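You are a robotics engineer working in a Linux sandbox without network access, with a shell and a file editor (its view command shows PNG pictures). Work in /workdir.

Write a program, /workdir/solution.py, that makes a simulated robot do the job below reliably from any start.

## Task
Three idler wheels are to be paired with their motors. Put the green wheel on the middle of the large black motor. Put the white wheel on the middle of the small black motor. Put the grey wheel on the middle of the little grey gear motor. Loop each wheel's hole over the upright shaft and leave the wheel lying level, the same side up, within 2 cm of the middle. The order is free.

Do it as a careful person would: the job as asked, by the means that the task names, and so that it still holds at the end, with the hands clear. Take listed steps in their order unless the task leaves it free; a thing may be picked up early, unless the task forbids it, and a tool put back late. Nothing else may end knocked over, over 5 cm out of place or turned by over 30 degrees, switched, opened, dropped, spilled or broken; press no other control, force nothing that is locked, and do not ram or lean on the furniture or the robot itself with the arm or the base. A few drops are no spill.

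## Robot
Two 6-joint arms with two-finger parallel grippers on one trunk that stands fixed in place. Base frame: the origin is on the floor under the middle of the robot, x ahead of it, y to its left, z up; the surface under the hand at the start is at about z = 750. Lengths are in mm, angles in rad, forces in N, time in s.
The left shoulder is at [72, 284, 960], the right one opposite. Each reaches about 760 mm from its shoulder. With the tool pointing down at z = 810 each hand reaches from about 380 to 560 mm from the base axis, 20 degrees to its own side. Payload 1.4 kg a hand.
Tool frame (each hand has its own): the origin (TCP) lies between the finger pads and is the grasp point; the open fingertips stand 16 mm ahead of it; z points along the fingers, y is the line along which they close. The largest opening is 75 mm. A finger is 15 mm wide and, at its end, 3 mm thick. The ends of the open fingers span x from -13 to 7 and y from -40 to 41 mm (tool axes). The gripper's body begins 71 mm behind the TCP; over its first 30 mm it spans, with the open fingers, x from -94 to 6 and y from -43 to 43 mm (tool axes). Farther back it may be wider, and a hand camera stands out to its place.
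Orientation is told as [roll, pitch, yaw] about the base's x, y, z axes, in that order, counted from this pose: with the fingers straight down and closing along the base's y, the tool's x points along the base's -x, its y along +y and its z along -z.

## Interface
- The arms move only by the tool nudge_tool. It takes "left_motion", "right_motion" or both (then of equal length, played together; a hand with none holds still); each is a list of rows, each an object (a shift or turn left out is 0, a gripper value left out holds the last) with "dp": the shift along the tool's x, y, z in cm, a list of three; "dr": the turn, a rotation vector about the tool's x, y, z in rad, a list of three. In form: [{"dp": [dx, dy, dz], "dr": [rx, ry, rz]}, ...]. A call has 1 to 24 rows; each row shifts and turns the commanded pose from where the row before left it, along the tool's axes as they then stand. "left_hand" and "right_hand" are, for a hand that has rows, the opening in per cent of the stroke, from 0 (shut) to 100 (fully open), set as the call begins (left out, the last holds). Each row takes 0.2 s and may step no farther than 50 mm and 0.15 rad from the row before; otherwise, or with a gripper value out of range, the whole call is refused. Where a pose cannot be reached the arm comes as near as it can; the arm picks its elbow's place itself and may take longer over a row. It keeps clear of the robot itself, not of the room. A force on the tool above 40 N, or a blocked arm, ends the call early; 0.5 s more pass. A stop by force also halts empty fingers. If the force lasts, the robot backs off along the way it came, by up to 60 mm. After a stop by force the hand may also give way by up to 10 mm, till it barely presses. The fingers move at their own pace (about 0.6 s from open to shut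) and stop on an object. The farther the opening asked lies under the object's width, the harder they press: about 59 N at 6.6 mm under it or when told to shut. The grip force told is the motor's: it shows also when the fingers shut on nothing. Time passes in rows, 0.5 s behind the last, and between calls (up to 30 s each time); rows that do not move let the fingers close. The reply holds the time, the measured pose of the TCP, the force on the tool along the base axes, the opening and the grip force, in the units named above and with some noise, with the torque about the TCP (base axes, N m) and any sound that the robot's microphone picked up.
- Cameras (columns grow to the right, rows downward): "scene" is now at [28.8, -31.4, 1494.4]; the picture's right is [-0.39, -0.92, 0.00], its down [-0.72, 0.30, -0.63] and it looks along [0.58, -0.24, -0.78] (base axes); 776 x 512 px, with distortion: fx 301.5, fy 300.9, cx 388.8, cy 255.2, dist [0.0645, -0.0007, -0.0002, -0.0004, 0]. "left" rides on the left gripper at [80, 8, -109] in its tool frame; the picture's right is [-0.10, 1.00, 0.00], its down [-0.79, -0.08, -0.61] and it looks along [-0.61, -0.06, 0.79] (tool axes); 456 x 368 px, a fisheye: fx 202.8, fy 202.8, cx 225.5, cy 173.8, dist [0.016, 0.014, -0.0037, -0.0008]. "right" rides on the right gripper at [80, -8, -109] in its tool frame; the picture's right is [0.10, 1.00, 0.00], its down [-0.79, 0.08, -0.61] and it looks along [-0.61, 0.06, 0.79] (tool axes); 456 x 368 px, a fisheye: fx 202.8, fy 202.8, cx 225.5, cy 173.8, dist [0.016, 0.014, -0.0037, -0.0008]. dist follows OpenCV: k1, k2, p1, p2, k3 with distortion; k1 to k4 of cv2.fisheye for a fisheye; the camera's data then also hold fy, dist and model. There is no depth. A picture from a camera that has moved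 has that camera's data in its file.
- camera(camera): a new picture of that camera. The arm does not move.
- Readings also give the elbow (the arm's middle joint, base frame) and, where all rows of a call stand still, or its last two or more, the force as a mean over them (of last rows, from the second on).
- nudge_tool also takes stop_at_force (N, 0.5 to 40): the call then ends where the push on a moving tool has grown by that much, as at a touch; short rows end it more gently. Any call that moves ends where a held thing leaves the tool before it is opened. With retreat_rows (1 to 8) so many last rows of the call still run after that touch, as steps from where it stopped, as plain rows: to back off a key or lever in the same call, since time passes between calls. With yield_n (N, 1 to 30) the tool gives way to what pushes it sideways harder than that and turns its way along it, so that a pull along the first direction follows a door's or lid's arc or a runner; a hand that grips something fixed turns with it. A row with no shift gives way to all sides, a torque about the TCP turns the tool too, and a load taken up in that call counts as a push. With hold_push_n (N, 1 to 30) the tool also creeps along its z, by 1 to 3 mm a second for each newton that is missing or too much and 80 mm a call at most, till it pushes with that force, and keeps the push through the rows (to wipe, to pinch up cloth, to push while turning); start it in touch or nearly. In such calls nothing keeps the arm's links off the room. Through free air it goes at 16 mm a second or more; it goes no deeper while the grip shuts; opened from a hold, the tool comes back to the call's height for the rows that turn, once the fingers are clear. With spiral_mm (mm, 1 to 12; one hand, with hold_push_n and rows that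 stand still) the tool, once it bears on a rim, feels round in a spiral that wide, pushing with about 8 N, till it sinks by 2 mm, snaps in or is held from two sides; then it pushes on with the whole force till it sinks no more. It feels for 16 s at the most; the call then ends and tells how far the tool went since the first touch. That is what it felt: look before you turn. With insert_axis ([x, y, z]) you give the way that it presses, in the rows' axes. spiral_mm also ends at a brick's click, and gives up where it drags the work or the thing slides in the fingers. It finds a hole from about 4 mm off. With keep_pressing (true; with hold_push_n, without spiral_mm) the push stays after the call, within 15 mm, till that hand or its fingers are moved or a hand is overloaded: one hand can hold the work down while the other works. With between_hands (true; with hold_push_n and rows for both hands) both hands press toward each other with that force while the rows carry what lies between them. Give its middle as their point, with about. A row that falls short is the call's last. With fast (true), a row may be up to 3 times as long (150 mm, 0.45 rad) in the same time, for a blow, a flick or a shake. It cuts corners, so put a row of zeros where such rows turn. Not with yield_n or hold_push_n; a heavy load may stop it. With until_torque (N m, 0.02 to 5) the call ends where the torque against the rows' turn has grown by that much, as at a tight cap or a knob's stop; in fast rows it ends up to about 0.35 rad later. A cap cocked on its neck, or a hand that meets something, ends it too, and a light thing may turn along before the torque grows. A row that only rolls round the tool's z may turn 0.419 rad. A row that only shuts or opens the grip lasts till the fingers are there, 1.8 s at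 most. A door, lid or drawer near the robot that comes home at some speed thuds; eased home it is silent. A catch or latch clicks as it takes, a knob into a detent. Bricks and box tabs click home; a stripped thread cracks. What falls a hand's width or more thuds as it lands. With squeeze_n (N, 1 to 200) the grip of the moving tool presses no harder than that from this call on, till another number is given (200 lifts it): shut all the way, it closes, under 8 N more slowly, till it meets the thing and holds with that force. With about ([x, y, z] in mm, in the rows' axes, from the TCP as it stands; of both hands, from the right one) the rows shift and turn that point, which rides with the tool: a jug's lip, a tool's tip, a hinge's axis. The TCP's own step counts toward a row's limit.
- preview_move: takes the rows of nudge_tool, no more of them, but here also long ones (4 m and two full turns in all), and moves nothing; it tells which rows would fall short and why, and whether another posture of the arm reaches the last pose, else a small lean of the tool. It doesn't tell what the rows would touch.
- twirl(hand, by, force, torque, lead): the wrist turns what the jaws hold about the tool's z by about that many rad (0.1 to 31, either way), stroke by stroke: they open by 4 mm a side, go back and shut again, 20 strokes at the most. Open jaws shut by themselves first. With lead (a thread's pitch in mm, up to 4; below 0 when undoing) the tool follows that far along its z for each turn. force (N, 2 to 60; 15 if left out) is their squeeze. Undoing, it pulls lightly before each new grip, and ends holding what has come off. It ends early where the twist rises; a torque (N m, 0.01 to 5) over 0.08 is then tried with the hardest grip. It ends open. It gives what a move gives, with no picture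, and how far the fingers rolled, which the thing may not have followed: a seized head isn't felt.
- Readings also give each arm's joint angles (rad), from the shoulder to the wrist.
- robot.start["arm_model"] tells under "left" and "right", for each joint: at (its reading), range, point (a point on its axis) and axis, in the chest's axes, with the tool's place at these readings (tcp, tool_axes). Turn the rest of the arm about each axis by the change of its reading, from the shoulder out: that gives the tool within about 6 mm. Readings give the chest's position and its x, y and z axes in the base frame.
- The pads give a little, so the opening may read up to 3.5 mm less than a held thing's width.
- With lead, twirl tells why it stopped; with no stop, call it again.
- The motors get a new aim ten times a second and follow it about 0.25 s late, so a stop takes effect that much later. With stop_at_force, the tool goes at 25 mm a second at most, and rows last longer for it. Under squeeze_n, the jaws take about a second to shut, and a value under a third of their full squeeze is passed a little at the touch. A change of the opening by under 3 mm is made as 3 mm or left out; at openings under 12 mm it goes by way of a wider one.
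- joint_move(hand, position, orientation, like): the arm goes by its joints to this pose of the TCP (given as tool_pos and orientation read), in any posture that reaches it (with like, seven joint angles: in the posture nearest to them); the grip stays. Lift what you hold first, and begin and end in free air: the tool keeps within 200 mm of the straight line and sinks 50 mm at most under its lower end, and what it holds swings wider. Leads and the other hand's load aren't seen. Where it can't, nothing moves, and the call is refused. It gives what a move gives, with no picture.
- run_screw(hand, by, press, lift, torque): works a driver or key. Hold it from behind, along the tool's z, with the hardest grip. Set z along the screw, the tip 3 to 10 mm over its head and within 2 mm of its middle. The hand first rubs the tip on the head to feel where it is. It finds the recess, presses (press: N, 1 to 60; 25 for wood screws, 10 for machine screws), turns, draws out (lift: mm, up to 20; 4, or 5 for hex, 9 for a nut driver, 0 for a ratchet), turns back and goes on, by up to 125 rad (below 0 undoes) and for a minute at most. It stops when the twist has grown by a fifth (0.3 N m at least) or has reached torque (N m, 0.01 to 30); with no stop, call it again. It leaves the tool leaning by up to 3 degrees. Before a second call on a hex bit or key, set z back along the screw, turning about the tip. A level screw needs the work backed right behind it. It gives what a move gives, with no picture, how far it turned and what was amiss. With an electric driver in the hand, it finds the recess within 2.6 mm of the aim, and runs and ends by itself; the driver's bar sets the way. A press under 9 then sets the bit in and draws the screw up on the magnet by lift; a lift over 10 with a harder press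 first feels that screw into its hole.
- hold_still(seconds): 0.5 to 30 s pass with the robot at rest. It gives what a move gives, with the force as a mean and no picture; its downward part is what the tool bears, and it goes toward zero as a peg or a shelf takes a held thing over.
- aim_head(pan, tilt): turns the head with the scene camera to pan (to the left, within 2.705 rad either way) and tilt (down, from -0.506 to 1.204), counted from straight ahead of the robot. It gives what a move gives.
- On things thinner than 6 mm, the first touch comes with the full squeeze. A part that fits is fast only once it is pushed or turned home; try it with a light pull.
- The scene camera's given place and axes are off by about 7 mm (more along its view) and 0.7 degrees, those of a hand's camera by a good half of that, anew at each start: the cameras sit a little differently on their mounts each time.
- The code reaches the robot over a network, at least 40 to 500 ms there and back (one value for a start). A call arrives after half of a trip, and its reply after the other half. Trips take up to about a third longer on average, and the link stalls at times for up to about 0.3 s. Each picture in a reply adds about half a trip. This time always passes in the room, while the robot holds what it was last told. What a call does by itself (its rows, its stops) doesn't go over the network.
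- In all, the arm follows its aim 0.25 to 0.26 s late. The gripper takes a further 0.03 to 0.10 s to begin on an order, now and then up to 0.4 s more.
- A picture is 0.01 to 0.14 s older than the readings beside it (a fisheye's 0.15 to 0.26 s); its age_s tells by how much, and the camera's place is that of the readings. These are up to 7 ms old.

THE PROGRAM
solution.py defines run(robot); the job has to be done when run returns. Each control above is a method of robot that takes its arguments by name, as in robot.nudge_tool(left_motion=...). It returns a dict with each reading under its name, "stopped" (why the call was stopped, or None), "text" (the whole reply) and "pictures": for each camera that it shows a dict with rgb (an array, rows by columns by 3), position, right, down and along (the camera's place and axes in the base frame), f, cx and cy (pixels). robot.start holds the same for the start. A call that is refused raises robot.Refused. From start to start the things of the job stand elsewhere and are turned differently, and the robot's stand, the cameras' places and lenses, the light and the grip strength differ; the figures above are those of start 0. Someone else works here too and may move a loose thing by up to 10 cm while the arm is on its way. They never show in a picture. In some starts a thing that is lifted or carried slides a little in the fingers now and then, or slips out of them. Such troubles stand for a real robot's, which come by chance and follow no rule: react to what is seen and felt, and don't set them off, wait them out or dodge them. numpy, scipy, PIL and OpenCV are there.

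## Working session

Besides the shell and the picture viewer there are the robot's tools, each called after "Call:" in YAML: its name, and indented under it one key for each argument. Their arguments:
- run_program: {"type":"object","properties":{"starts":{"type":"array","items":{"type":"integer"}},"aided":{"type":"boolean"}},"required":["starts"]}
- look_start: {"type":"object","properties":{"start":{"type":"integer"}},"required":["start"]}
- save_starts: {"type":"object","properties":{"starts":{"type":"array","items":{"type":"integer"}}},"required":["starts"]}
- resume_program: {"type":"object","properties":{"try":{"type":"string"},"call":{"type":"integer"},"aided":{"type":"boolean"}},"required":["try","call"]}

Start 0 reads:
clock: 0.0
left_tool_pos: [271.3, -20.7, 935.3]
left_orientation: [-0.009, 0.0, -0.003]
left_ft_force: [0.4, -0.2, 0.5]
left_ft_torque: [0.01, 0.01, 0.0]
left_finger_gap: 74.9
left_gripper_force: 0.1
left_joint angles: [0.897, 0.543, 0.0, 1.309, 1.283, 1.564, 0.894]
left_elbow: [158.0, 177.9, 1185.7]
right_tool_pos: [280.6, -277.2, 933.0]
right_orientation: [0.004, -0.003, 0.0]
right_ft_force: [0.6, -0.9, -0.7]
right_ft_torque: [0.0, 0.01, 0.01]
right_finger_gap: 74.9
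right_gripper_force: 0.0
right_joint angles: [0.084, -0.009, 0.0, 2.021, 1.126, 1.567, 0.084]
right_elbow: [78.0, -298.0, 1224.0]
chest position: [-0.0, -0.3, 959.9]
chest axes: [[1.0, 0.0, 0.0], [0.0, 1.0, 0.0], [0.0, 0.0, 1.0]]
head pan, tilt: [-0.398, 0.892]
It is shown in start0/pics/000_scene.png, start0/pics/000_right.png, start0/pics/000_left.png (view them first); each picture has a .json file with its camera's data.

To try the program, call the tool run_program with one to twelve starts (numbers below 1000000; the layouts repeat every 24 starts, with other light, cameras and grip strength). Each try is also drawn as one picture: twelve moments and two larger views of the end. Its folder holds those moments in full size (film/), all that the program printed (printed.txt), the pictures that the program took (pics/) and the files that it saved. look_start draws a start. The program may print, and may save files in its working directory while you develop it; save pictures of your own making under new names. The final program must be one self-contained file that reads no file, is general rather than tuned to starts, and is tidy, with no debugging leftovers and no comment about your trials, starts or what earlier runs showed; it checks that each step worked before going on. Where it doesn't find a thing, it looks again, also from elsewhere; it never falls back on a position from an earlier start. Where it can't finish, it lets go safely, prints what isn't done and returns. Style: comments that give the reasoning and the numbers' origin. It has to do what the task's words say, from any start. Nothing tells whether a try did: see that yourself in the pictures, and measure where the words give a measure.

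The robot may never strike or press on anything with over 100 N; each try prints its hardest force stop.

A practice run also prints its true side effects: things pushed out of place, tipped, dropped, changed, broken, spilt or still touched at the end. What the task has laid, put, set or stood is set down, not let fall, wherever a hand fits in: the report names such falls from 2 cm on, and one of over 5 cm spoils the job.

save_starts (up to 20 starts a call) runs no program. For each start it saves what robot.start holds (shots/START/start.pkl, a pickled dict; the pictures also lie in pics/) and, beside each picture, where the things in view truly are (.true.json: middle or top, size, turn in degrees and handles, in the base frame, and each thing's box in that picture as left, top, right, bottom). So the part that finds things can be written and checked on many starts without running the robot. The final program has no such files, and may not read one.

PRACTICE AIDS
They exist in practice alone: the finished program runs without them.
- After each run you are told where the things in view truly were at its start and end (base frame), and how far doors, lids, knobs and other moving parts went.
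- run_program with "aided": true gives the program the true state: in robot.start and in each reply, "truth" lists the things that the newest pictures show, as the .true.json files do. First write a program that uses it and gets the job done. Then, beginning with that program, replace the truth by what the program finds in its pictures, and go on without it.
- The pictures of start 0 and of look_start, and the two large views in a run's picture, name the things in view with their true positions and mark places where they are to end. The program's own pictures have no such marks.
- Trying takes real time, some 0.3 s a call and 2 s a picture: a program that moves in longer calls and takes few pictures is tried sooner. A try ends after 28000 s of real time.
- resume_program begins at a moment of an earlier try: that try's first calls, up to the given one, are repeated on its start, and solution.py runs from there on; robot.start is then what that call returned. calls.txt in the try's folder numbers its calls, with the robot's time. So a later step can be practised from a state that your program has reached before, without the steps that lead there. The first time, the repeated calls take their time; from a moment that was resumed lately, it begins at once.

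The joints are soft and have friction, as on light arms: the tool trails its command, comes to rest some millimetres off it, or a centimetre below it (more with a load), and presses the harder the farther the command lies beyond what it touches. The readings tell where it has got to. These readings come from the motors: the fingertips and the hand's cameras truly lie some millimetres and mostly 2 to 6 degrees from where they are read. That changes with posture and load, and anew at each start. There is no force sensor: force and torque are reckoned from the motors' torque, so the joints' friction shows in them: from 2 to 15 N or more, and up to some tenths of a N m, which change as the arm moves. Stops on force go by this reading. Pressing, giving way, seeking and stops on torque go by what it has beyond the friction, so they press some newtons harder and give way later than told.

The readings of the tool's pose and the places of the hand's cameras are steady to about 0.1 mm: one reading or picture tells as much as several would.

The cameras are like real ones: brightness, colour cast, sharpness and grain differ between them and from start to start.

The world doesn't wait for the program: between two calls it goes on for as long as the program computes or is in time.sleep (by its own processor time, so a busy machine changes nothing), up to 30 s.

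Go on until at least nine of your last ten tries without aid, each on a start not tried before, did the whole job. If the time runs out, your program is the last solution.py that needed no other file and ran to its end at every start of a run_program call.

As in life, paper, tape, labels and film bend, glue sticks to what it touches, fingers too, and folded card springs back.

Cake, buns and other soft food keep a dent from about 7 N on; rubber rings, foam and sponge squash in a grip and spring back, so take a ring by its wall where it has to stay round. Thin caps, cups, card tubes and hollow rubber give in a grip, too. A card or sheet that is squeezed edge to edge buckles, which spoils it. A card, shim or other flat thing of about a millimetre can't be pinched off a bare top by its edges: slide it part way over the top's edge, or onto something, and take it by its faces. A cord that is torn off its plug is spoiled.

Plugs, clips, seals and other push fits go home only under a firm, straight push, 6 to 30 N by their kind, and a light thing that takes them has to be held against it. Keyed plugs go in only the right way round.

```bash
cd /workdir; ls -laR . | head -50; cat start0/pics/*.json; nproc; python3 -V; python3 -c "import cv2, scipy, numpy; print(cv2.__version__, scipy.__version__, numpy.__version__)"
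```

```text
.:
total 16
drwxr-xr-x  4 agent agent 4096 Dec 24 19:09 .
drwxr-xr-x 22 root  root  4096 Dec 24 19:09 ..
drwxr-xr-x  2 agent agent 4096 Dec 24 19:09 pics
drwxr-xr-x  3 agent agent 4096 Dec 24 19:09 start0

./pics:
total 8
drwxr-xr-x 2 agent agent 4096 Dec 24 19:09 .
drwxr-xr-x 4 agent agent 4096 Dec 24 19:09 ..

./start0:
total 12
drwxr-xr-x 3 agent agent 4096 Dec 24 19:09 .
drwxr-xr-x 4 agent agent 4096 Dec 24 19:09 ..
drwxr-xr-x 2 agent agent 4096 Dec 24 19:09 pics

./start0/pics:
total 1064
drwxr-xr-x 2 agent agent   4096 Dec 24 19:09 .
drwxr-xr-x 3 agent agent   4096 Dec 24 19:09 ..
-rw-r--r-- 1 agent agent    272 Jan  1  1970 000_left.json
-rw-r--r-- 1 agent agent 240369 Jan  1  1970 000_left.png
-rw-r--r-- 1 agent agent    269 Jan  1  1970 000_right.json
-rw-r--r-- 1 agent agent 240035 Jan  1  1970 000_right.png
-rw-r--r-- 1 agent agent    275 Jan  1  1970 000_scene.json
-rw-r--r-- 1 agent agent 582356 Jan  1  1970 000_scene.png
{"position": [190.7, -11.4, 1045.6], "right": [0.1011, 0.9948, -0.0087], "down": [0.7876, -0.0746, 0.6116], "along": [0.6079, -0.0687, -0.791], "f": 202.8, "cx": 225.5, "cy": 173.8, "fy": 202.8, "dist": [0.016, 0.014, -0.0037, -0.0008], "model": "fisheye", "age_s": 0.196}{"position": [200.5, -285.2, 1042.2], "right": [-0.0963, 0.9953, 0.0049], "down": [0.7857, 0.073, 0.6143], "along": [0.6111, 0.063, -0.789], "f": 202.8, "cx": 225.5, "cy": 173.8, "fy": 202.8, "dist": [0.016, 0.014, -0.0037, -0.0008], "model": "fisheye", "age_s": 0.225}{"position": [28.8, -31.4, 1494.4], "right": [-0.3872, -0.922, 0.0], "down": [-0.7171, 0.3012, -0.6286], "along": [0.5796, -0.2434, -0.7777], "f": 301.5, "cx": 388.8, "cy": 255.2, "fy": 300.9, "dist": [0.0645, -0.0007, -0.0002, -0.0004, 0], "model": "radial", "age_s": 0.053}2
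Python 3.13.15
4.12.0 1.16.1 2.3.5
```

View /workdir/start0/pics/000_scene.png

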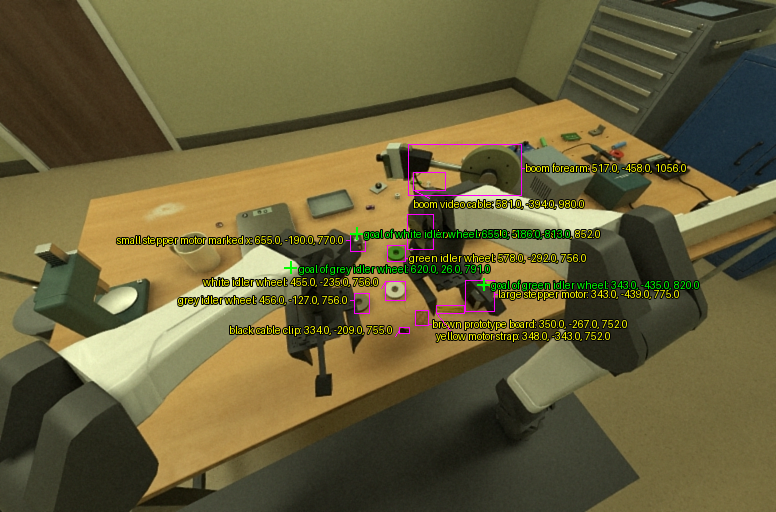

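View /workdir/start0/pics/000_right.png

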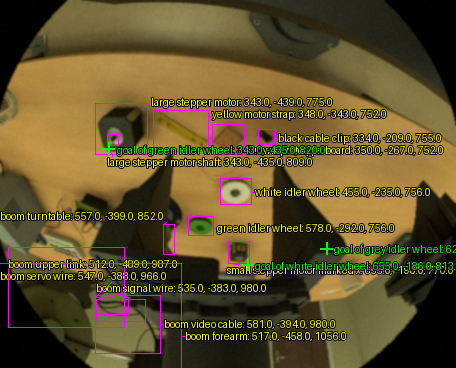

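View /workdir/start0/pics/000_left.png

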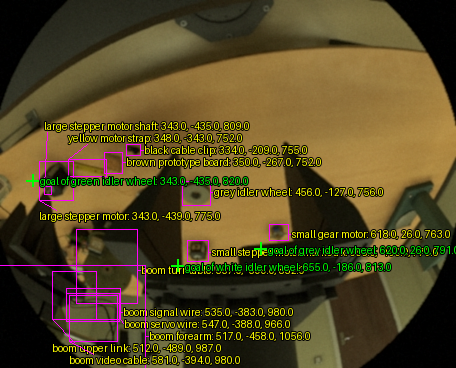

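Call:
save_starts:
  starts: [0,1,2,3,4,5,6,7,8,9,10,11]

```text
shots/0: start.pkl, pics/000_scene.true.json, pics/000_right.true.json, pics/000_left.true.json
shots/1: start.pkl, pics/000_scene.true.json, pics/000_right.true.json, pics/000_left.true.json
shots/2: start.pkl, pics/000_scene.true.json, pics/000_right.true.json, pics/000_left.true.json
shots/3: start.pkl, pics/000_scene.true.json, pics/000_right.true.json, pics/000_left.true.json
shots/4: start.pkl, pics/000_scene.true.json, pics/000_right.true.json, pics/000_left.true.json
shots/5: start.pkl, pics/000_scene.true.json, pics/000_right.true.json, pics/000_left.true.json
shots/6: start.pkl, pics/000_scene.true.json, pics/000_right.true.json, pics/000_left.true.json
shots/7: start.pkl, pics/000_scene.true.json, pics/000_right.true.json, pics/000_left.true.json
shots/8: start.pkl, pics/000_scene.true.json, pics/000_right.true.json, pics/000_left.true.json
shots/9: start.pkl, pics/000_scene.true.json, pics/000_right.true.json, pics/000_left.true.json
shots/10: start.pkl, pics/000_scene.true.json, pics/000_right.true.json, pics/000_left.true.json
shots/11: start.pkl, pics/000_scene.true.json, pics/000_right.true.json, pics/000_left.true.json
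```

```bash
cd /workdir; ls -R shots/0; cat shots/0/pics/000_scene.true.json; echo; cat shots/0/pics/000_right.true.json; echo; cat shots/0/pics/000_left.true.json; python3 -c "
import pickle,numpy as np
d=pickle.load(open('shots/0/start.pkl','rb'))
for k,v in d.items():
    if k=='pictures':
        for c,p in v.items(): print(c,{a:(b if a!='rgb' else b.shape) for a,b in p.items()})
    else: print(k,':',v)
"
```

```text
shots/0:
pics
start.pkl

shots/0/pics:
000_left.json
000_left.png
000_left.true.json
000_right.json
000_right.png
000_right.true.json
000_scene.json
000_scene.png
000_scene.true.json
{"time_s": 0.0, "things": [{"name": "green idler wheel", "centre": [578.0, -292.0, 756.0], "size": [56.0, 55.0, 12.0], "yaw": 134.0, "tilt": 0, "foot_top_z": [750.0, 762.0], "box": [387, 245, 405, 261]}, {"name": "large stepper motor", "centre": [343.0, -439.0, 775.0], "size": [66.0, 57.0, 51.0], "yaw": -86.0, "tilt": 0, "foot_top_z": [750.0, 801.0], "box": [465, 280, 494, 311]}, {"name": "white idler wheel", "centre": [455.0, -235.0, 756.0], "size": [56.0, 55.0, 12.0], "yaw": -161.0, "tilt": 0, "foot_top_z": [750.0, 762.0], "box": [385, 281, 405, 300]}, {"name": "small stepper motor marked x", "centre": [655.0, -190.0, 770.0], "size": [51.0, 42.0, 40.0], "yaw": -94.0, "tilt": 0, "foot_top_z": [750.0, 790.0], "box": [350, 233, 365, 251]}, {"name": "grey idler wheel", "centre": [456.0, -127.0, 756.0], "size": [56.0, 55.0, 12.0], "yaw": 88.0, "tilt": 0, "foot_top_z": [750.0, 762.0], "box": [354, 293, 369, 313]}, {"name": "small gear motor", "centre": [618.0, 26.0, 763.0], "size": [44.0, 36.0, 27.0], "yaw": 99.0, "tilt": 0, "foot_top_z": [750.0, 777.0]}, {"name": "brown prototype board", "centre": [350.0, -267.0, 752.0], "size": [34.0, 40.0, 4.0], "yaw": 59.0, "tilt": 0, "foot_top_z":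 [750.0, 754.0], "box": [415, 310, 428, 325]}, {"name": "black cable clip", "centre": [334.0, -209.0, 755.0], "size": [26.0, 12.0, 9.0], "yaw": 63.0, "tilt": 0, "foot_top_z": [750.0, 759.0], "box": [399, 327, 409, 333]}, {"name": "yellow motor strap", "centre": [348.0, -343.0, 752.0], "size": [94.0, 18.0, 4.0], "yaw": 63.0, "tilt": 0, "foot_top_z": [750.0, 754.0], "box": [436, 305, 464, 313]}, {"name": "large stepper motor shaft", "centre": [343.0, -435.0, 809.0], "moves": "turns", "axis": [0.0, 0.0, 1.0], "pivot": [343.0, -435.0, 801.0], "now": 0.0, "shut_open": [0.0, 360.0]}, {"name": "boom signal wire", "centre": [535.0, -383.0, 980.0], "corners": [[514.0, -406.0, 995.0], [526.0, -442.0, 979.0], [584.0, -344.0, 964.0], [584.0, -344.0, 964.0]], "top_z": 995.0}, {"name": "boom servo wire", "centre": [547.0, -388.0, 966.0], "corners": [[527.0, -444.0, 976.0], [527.0, -444.0, 976.0], [586.0, -345.0, 962.0], [586.0, -345.0, 962.0]], "top_z": 987.0}, {"name": "boom turntable", "centre": [557.0, -399.0, 852.0], "moves": "turns", "axis": [0.0, 0.0, 1.0], "pivot": [558.0, -408.0, 801.0], "now": -0.0, "shut_open": [0.0, 20.0], "box": [407, 214, 433, 249]}, {"name": "boom upper link", "centre": [512.0, -489.0, 987.0], "moves": "turns", "axis": [-0.77, 0.63, 0.0], "pivot": [581.0, -386.0, 876.0], "now": -0.0, "shut_open": [0.0, 20.0]}, {"name": "boom forearm", "centre": [517.0, -458.0, 1056.0], "moves": "turns", "axis": [-0.77, 0.63, 0.0], "pivot": [498.0, -487.0, 1056.0], "now": 0.0, "shut_open": [0.0, 25.0], "box": [408, 144, 521, 195]}, {"name": "boom video cable", "centre": [581.0, -394.0, 980.0], "corners": [[532.0, -446.0, 971.0], [532.0, -446.0, 971.0], [594.0, -340.0, 1036.0], [594.0, -340.0, 1036.0]], "top_z": 1036.0, "box": [413, 172, 445, 190]}]}
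{"time_s": 0.0, "things": [{"name": "green idler wheel", "centre": [578.0, -292.0, 756.0], "size": [56.0, 55.0, 12.0], "yaw": 134.0, "tilt": 0, "foot_top_z": [750.0, 762.0], "box": [188, 216, 213, 235]}, {"name": "large stepper motor", "centre": [343.0, -439.0, 775.0], "size": [66.0, 57.0, 51.0], "yaw": -86.0, "tilt": 0, "foot_top_z": [750.0, 801.0], "box": [95, 103, 147, 154]}, {"name": "white idler wheel", "centre": [455.0, -235.0, 756.0], "size": [56.0, 55.0, 12.0], "yaw": -161.0, "tilt": 0, "foot_top_z": [750.0, 762.0], "box": [220, 178, 251, 204]}, {"name": "small stepper motor marked x", "centre": [655.0, -190.0, 770.0], "size": [51.0, 42.0, 40.0], "yaw": -94.0, "tilt": 0, "foot_top_z": [750.0, 790.0], "box": [228, 241, 249, 263]}, {"name": "grey idler wheel", "centre": [456.0, -127.0, 756.0], "size": [56.0, 55.0, 12.0], "yaw": 88.0, "tilt": 0, "foot_top_z": [750.0, 762.0]}, {"name": "small gear motor", "centre": [618.0, 26.0, 763.0], "size": [44.0, 36.0, 27.0], "yaw": 99.0, "tilt": 0, "foot_top_z": [750.0, 777.0]}, {"name": "brown prototype board", "centre": [350.0, -267.0, 752.0], "size": [34.0, 40.0, 4.0], "yaw": 59.0, "tilt": 0, "foot_top_z": [750.0, 754.0], "box": [212, 124, 244, 154]}, {"name": "black cable clip", "centre": [334.0, -209.0, 755.0], "size": [26.0, 12.0, 9.0], "yaw": 63.0, "tilt": 0, "foot_top_z": [750.0, 759.0], "box": [258, 129, 274, 144]}, {"name": "yellow motor strap", "centre": [348.0, -343.0, 752.0], "size": [94.0, 18.0, 4.0], "yaw": 63.0, "tilt": 0, "foot_top_z": [750.0, 754.0], "box": [153, 110, 208, 151]}, {"name": "large stepper motor shaft", "centre": [343.0, -435.0, 809.0], "moves": "turns", "axis": [0.0, 0.0, 1.0], "pivot": [343.0, -435.0, 801.0], "now": 0.0, "shut_open": [0.0, 360.0], "box": [107, 134, 118, 145]}, {"name": "boom signal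 wire", "centre": [535.0, -383.0, 980.0], "corners": [[514.0, -406.0, 995.0], [526.0, -442.0, 979.0], [584.0, -344.0, 964.0], [584.0, -344.0, 964.0]], "top_z": 995.0, "box": [96, 299, 145, 321]}, {"name": "boom servo wire", "centre": [547.0, -388.0, 966.0], "corners": [[527.0, -444.0, 976.0], [527.0, -444.0, 976.0], [586.0, -345.0, 962.0], [586.0, -345.0, 962.0]], "top_z": 987.0, "box": [95, 297, 128, 314]}, {"name": "boom turntable", "centre": [557.0, -399.0, 852.0], "moves": "turns", "axis": [0.0, 0.0, 1.0], "pivot": [558.0, -408.0, 801.0], "now": -0.0, "shut_open": [0.0, 20.0], "box": [163, 224, 174, 254]}, {"name": "boom upper link", "centre": [512.0, -489.0, 987.0], "moves": "turns", "axis": [-0.77, 0.63, 0.0], "pivot": [581.0, -386.0, 876.0], "now": -0.0, "shut_open": [0.0, 20.0], "box": [8, 247, 124, 327]}, {"name": "boom forearm", "centre": [517.0, -458.0, 1056.0], "moves": "turns", "axis": [-0.77, 0.63, 0.0], "pivot": [498.0, -487.0, 1056.0], "now": 0.0, "shut_open": [0.0, 25.0], "box": [-1, 263, 181, 409]}, {"name": "boom video cable", "centre": [581.0, -394.0, 980.0], "corners": [[532.0, -446.0, 971.0], [532.0, -446.0, 971.0], [594.0, -340.0, 1036.0], [594.0, -340.0, 1036.0]], "top_z": 1036.0, "box": [95, 295, 160, 353]}]}
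{"time_s": 0.0, "things": [{"name": "green idler wheel", "centre": [578.0, -292.0, 756.0], "size": [56.0, 55.0, 12.0], "yaw": 134.0, "tilt": 0, "foot_top_z": [750.0, 762.0]}, {"name": "large stepper motor", "centre": [343.0, -439.0, 775.0], "size": [66.0, 57.0, 51.0], "yaw": -86.0, "tilt": 0, "foot_top_z": [750.0, 801.0], "box": [39, 161, 73, 200]}, {"name": "white idler wheel", "centre": [455.0, -235.0, 756.0], "size": [56.0, 55.0, 12.0], "yaw": -161.0, "tilt": 0, "foot_top_z": [750.0, 762.0]}, {"name": "small stepper motor marked x", "centre": [655.0, -190.0, 770.0], "size": [51.0, 42.0, 40.0], "yaw": -94.0, "tilt": 0, "foot_top_z": [750.0, 790.0], "box": [187, 240, 208, 261]}, {"name": "grey idler wheel", "centre": [456.0, -127.0, 756.0], "size": [56.0, 55.0, 12.0], "yaw": 88.0, "tilt": 0, "foot_top_z": [750.0, 762.0], "box": [182, 181, 210, 205]}, {"name": "small gear motor", "centre": [618.0, 26.0, 763.0], "size": [44.0, 36.0, 27.0], "yaw": 99.0, "tilt": 0, "foot_top_z": [750.0, 777.0], "box": [269, 224, 288, 240]}, {"name": "brown prototype board", "centre": [350.0, -267.0, 752.0], "size": [34.0, 40.0, 4.0], "yaw": 59.0, "tilt": 0, "foot_top_z": [750.0, 754.0], "box": [104, 152, 122, 173]}, {"name": "black cable clip", "centre": [334.0, -209.0, 755.0], "size": [26.0, 12.0, 9.0], "yaw": 63.0, "tilt": 0, "foot_top_z": [750.0, 759.0], "box": [126, 144, 140, 155]}, {"name": "yellow motor strap", "centre": [348.0, -343.0, 752.0], "size": [94.0, 18.0, 4.0], "yaw": 63.0, "tilt": 0, "foot_top_z": [750.0, 754.0], "box": [68, 159, 106, 176]}, {"name": "large stepper motor shaft", "centre": [343.0, -435.0, 809.0], "moves": "turns", "axis": [0.0, 0.0, 1.0], "pivot": [343.0, -435.0, 801.0], "now": 0.0, "shut_open": [0.0, 360.0], "box": [44, 186, 51, 194]}, {"name": "boom signal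 wire", "centre": [535.0, -383.0, 980.0], "corners": [[514.0, -406.0, 995.0], [526.0, -442.0, 979.0], [584.0, -344.0, 964.0], [584.0, -344.0, 964.0]], "top_z": 995.0, "box": [66, 293, 119, 321]}, {"name": "boom servo wire", "centre": [547.0, -388.0, 966.0], "corners": [[527.0, -444.0, 976.0], [527.0, -444.0, 976.0], [586.0, -345.0, 962.0], [586.0, -345.0, 962.0]], "top_z": 987.0, "box": [66, 288, 120, 319]}, {"name": "boom turntable", "centre": [557.0, -399.0, 852.0], "moves": "turns", "axis": [0.0, 0.0, 1.0], "pivot": [558.0, -408.0, 801.0], "now": -0.0, "shut_open": [0.0, 20.0], "box": [76, 229, 137, 303]}, {"name": "boom upper link", "centre": [512.0, -489.0, 987.0], "moves": "turns", "axis": [-0.77, 0.63, 0.0], "pivot": [581.0, -386.0, 876.0], "now": -0.0, "shut_open": [0.0, 20.0], "box": [52, 271, 96, 319]}, {"name": "boom forearm", "centre": [517.0, -458.0, 1056.0], "moves": "turns", "axis": [-0.77, 0.63, 0.0], "pivot": [498.0, -487.0, 1056.0], "now": 0.0, "shut_open": [0.0, 25.0], "box": [-1, 265, 145, 392]}, {"name": "boom video cable", "centre": [581.0, -394.0, 980.0], "corners": [[532.0, -446.0, 971.0], [532.0, -446.0, 971.0], [594.0, -340.0, 1036.0], [594.0, -340.0, 1036.0]], "top_z": 1036.0, "box": [69, 295, 117, 341]}]}stopped : None
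text : clock: 0.0
left_tool_pos: [271.3, -20.7, 935.3]
left_orientation: [-0.009, 0.0, -0.003]
left_ft_force: [0.4, -0.2, 0.5]
left_ft_torque: [0.01, 0.01, 0.0]
left_finger_gap: 74.9
left_gripper_force: 0.1
left_joint angles: [0.897, 0.543, 0.0, 1.309, 1.283, 1.564, 0.894]
left_elbow: [158.0, 177.9, 1185.7]
right_tool_pos: [280.6, -277.2, 933.0]
right_orientation: [0.004, -0.003, 0.0]
right_ft_force: [0.6, -0.9, -0.7]
right_ft_torque: [0.0, 0.01, 0.01]
right_finger_gap: 74.9
right_gripper_force: 0.0
right_joint angles: [0.084, -0.009, 0.0, 2.021, 1.126, 1.567, 0.084]
right_elbow: [78.0, -298.0, 1224.0]
chest position: [-0.0, -0.3, 959.9]
chest axes: [[1.0, 0.0, 0.0], [0.0, 1.0, 0.0], [0.0, 0.0, 1.0]]
head pan, tilt: [-0.398, 0.892]
clock : 0.0
left_tool_pos : [271.3, -20.7, 935.3]
left_orientation : [-0.009, 0.0, -0.003]
left_ft_force : [0.4, -0.2, 0.5]
left_ft_torque : [0.01, 0.01, 0.0]
left_finger_gap : 74.9
left_gripper_force : 0.1
left_joint angles : [0.897, 0.543, 0.0, 1.309, 1.283, 1.564, 0.894]
left_elbow : [158.0, 177.9, 1185.7]
right_tool_pos : [280.6, -277.2, 933.0]
right_orientation : [0.004, -0.003, 0.0]
right_ft_force : [0.6, -0.9, -0.7]
right_ft_torque : [0.0, 0.01, 0.01]
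right_finger_gap : 74.9
right_gripper_force : 0.0
right_joint angles : [0.084, -0.009, 0.0, 2.021, 1.126, 1.567, 0.084]
right_elbow : [78.0, -298.0, 1224.0]
chest position : [-0.0, -0.3, 959.9]
chest axes : [[1.0, 0.0, 0.0], [0.0, 1.0, 0.0], [0.0, 0.0, 1.0]]
head pan, tilt : [-0.398, 0.892]
scene {'position': array([  28.8,  -31.4, 1494.4]), 'right': array([-0.3872, -0.922 ,  0.    ]), 'down': array([-0.7171,  0.3012, -0.6286]), 'along': array([ 0.5796, -0.2434, -0.7777]), 'f': 301.5, 'cx': 388.8, 'cy': 255.2, 'fy': 300.9, 'dist': array([ 0.0645, -0.0007, -0.0002, -0.0004,  0.    ]), 'model': 'radial', 'age_s': 0.053, 'rgb': (512, 776, 3)}
right {'position': array([ 200.5, -285.2, 1042.2]), 'right': array([-0.0963,  0.9953,  0.0049]), 'down': array([0.7857, 0.073 , 0.6143]), 'along': array([ 0.6111,  0.063 , -0.789 ]), 'f': 202.8, 'cx': 225.5, 'cy': 173.8, 'fy': 202.8, 'dist': array([ 0.016 ,  0.014 , -0.0037, -0.0008]), 'model': 'fisheye', 'age_s': 0.225, 'rgb': (368, 456, 3)}
left {'position': array([ 190.7,  -11.4, 1045.6]), 'right': array([ 0.1011,  0.9948, -0.0087]), 'down': array([ 0.7876, -0.0746,  0.6116]), 'along': array([ 0.6079, -0.0687, -0.791 ]), 'f': 202.8, 'cx': 225.5, 'cy': 173.8, 'fy': 202.8, 'dist': array([ 0.016 ,  0.014 , -0.0037, -0.0008]), 'model': 'fisheye', 'age_s': 0.196, 'rgb': (368, 456, 3)}
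arm_model : {'left': {'at': [0.89658, 0.54262, 0.0, 1.30987, 1.28229, 1.56451, 0.89308], 'range': [[-2.58309, 3.01942], [-1.53589, 2.05949], [0.0, 0.0], [0.03491, 3.05433], [-1.53589, 1.53589], [0.03491, 3.10669], [-2.05949, 2.05949]], 'point': [[60.0, 300.0, -40.9], [72.5, 284.4, 0.0], [72.5, 284.4, 0.0], [157.6, 177.9, 226.1], [314.9, -19.0, 215.6], [339.9, -50.2, 141.9], [315.2, -19.7, 106.3]], 'axis': [[0.0, 0.0, -1.0], [0.7812, 0.6243, 0.0], [0.0, 0.0, 0.0], [0.7812, 0.6243, 0.0], [0.7812, 0.6243, 0.0], [0.6243, -0.7811, 0.0069], [0.0006, 0.0093, 1.0]], 'slides': [False, False, False, False, False, False, False], 'tcp': [271.2, -20.8, -24.6], 'tool_axes': [[-1.0, 0.0035, 0.0006], [0.0035, 1.0, -0.0093], [-0.0006, -0.0093, -1.0]]}, 'right': {'at': [0.08343, -0.00838, 0.0, 2.02109, 1.12574, 1.56661, 0.08412], 'range': [[-2.58309, 3.01942], [-1.53589, 2.05949], [0.0, 0.0], [0.03491, 3.05433], [-1.53589, 1.53589], [0.03491, 3.10669], [-2.05949, 2.05949]], 'point': [[60.0, -300.0, -40.9], [79.9, -298.3, 0.0], [79.9, -298.3, 0.0], [77.7, -298.5, 264.0], [324.0, -277.9, 213.4], [363.6, -274.6, 139.6], [324.3, -277.8, 104.1]], 'axis': [[0.0, 0.0, 1.0], [-0.0833, 0.9965, 0.0], [0.0, 0.0, 0.0], [-0.0833, 0.9965, 0.0], [-0.0833, 0.9965, 0.0], [-0.9965, -0.0833, -0.0031], [0.0028, 0.0044, -1.0]], 'slides': [False, False, False, False, False, False, False], 'tcp': [280.7, -277.2, -27.0], 'tool_axes': [[-1.0, 0.0007, -0.0027], [0.0007, 1.0, 0.0044], [0.0028, 0.0044, -1.0]]}}
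```

Call:
save_starts:
  starts: [12,13,14,15,16,17,18,19,20,21,22,23]

```text
shots/12: start.pkl, pics/000_scene.true.json, pics/000_right.true.json, pics/000_left.true.json
shots/13: start.pkl, pics/000_scene.true.json, pics/000_right.true.json, pics/000_left.true.json
shots/14: start.pkl, pics/000_scene.true.json, pics/000_right.true.json, pics/000_left.true.json
shots/15: start.pkl, pics/000_scene.true.json, pics/000_right.true.json, pics/000_left.true.json
shots/16: start.pkl, pics/000_scene.true.json, pics/000_right.true.json, pics/000_left.true.json
shots/17: start.pkl, pics/000_scene.true.json, pics/000_right.true.json, pics/000_left.true.json
shots/18: start.pkl, pics/000_scene.true.json, pics/000_right.true.json, pics/000_left.true.json
shots/19: start.pkl, pics/000_scene.true.json, pics/000_right.true.json, pics/000_left.true.json
shots/20: start.pkl, pics/000_scene.true.json, pics/000_right.true.json, pics/000_left.true.json
shots/21: start.pkl, pics/000_scene.true.json, pics/000_right.true.json, pics/000_left.true.json
shots/22: start.pkl, pics/000_scene.true.json, pics/000_right.true.json, pics/000_left.true.json
shots/23: start.pkl, pics/000_scene.true.json, pics/000_right.true.json, pics/000_left.true.json
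```

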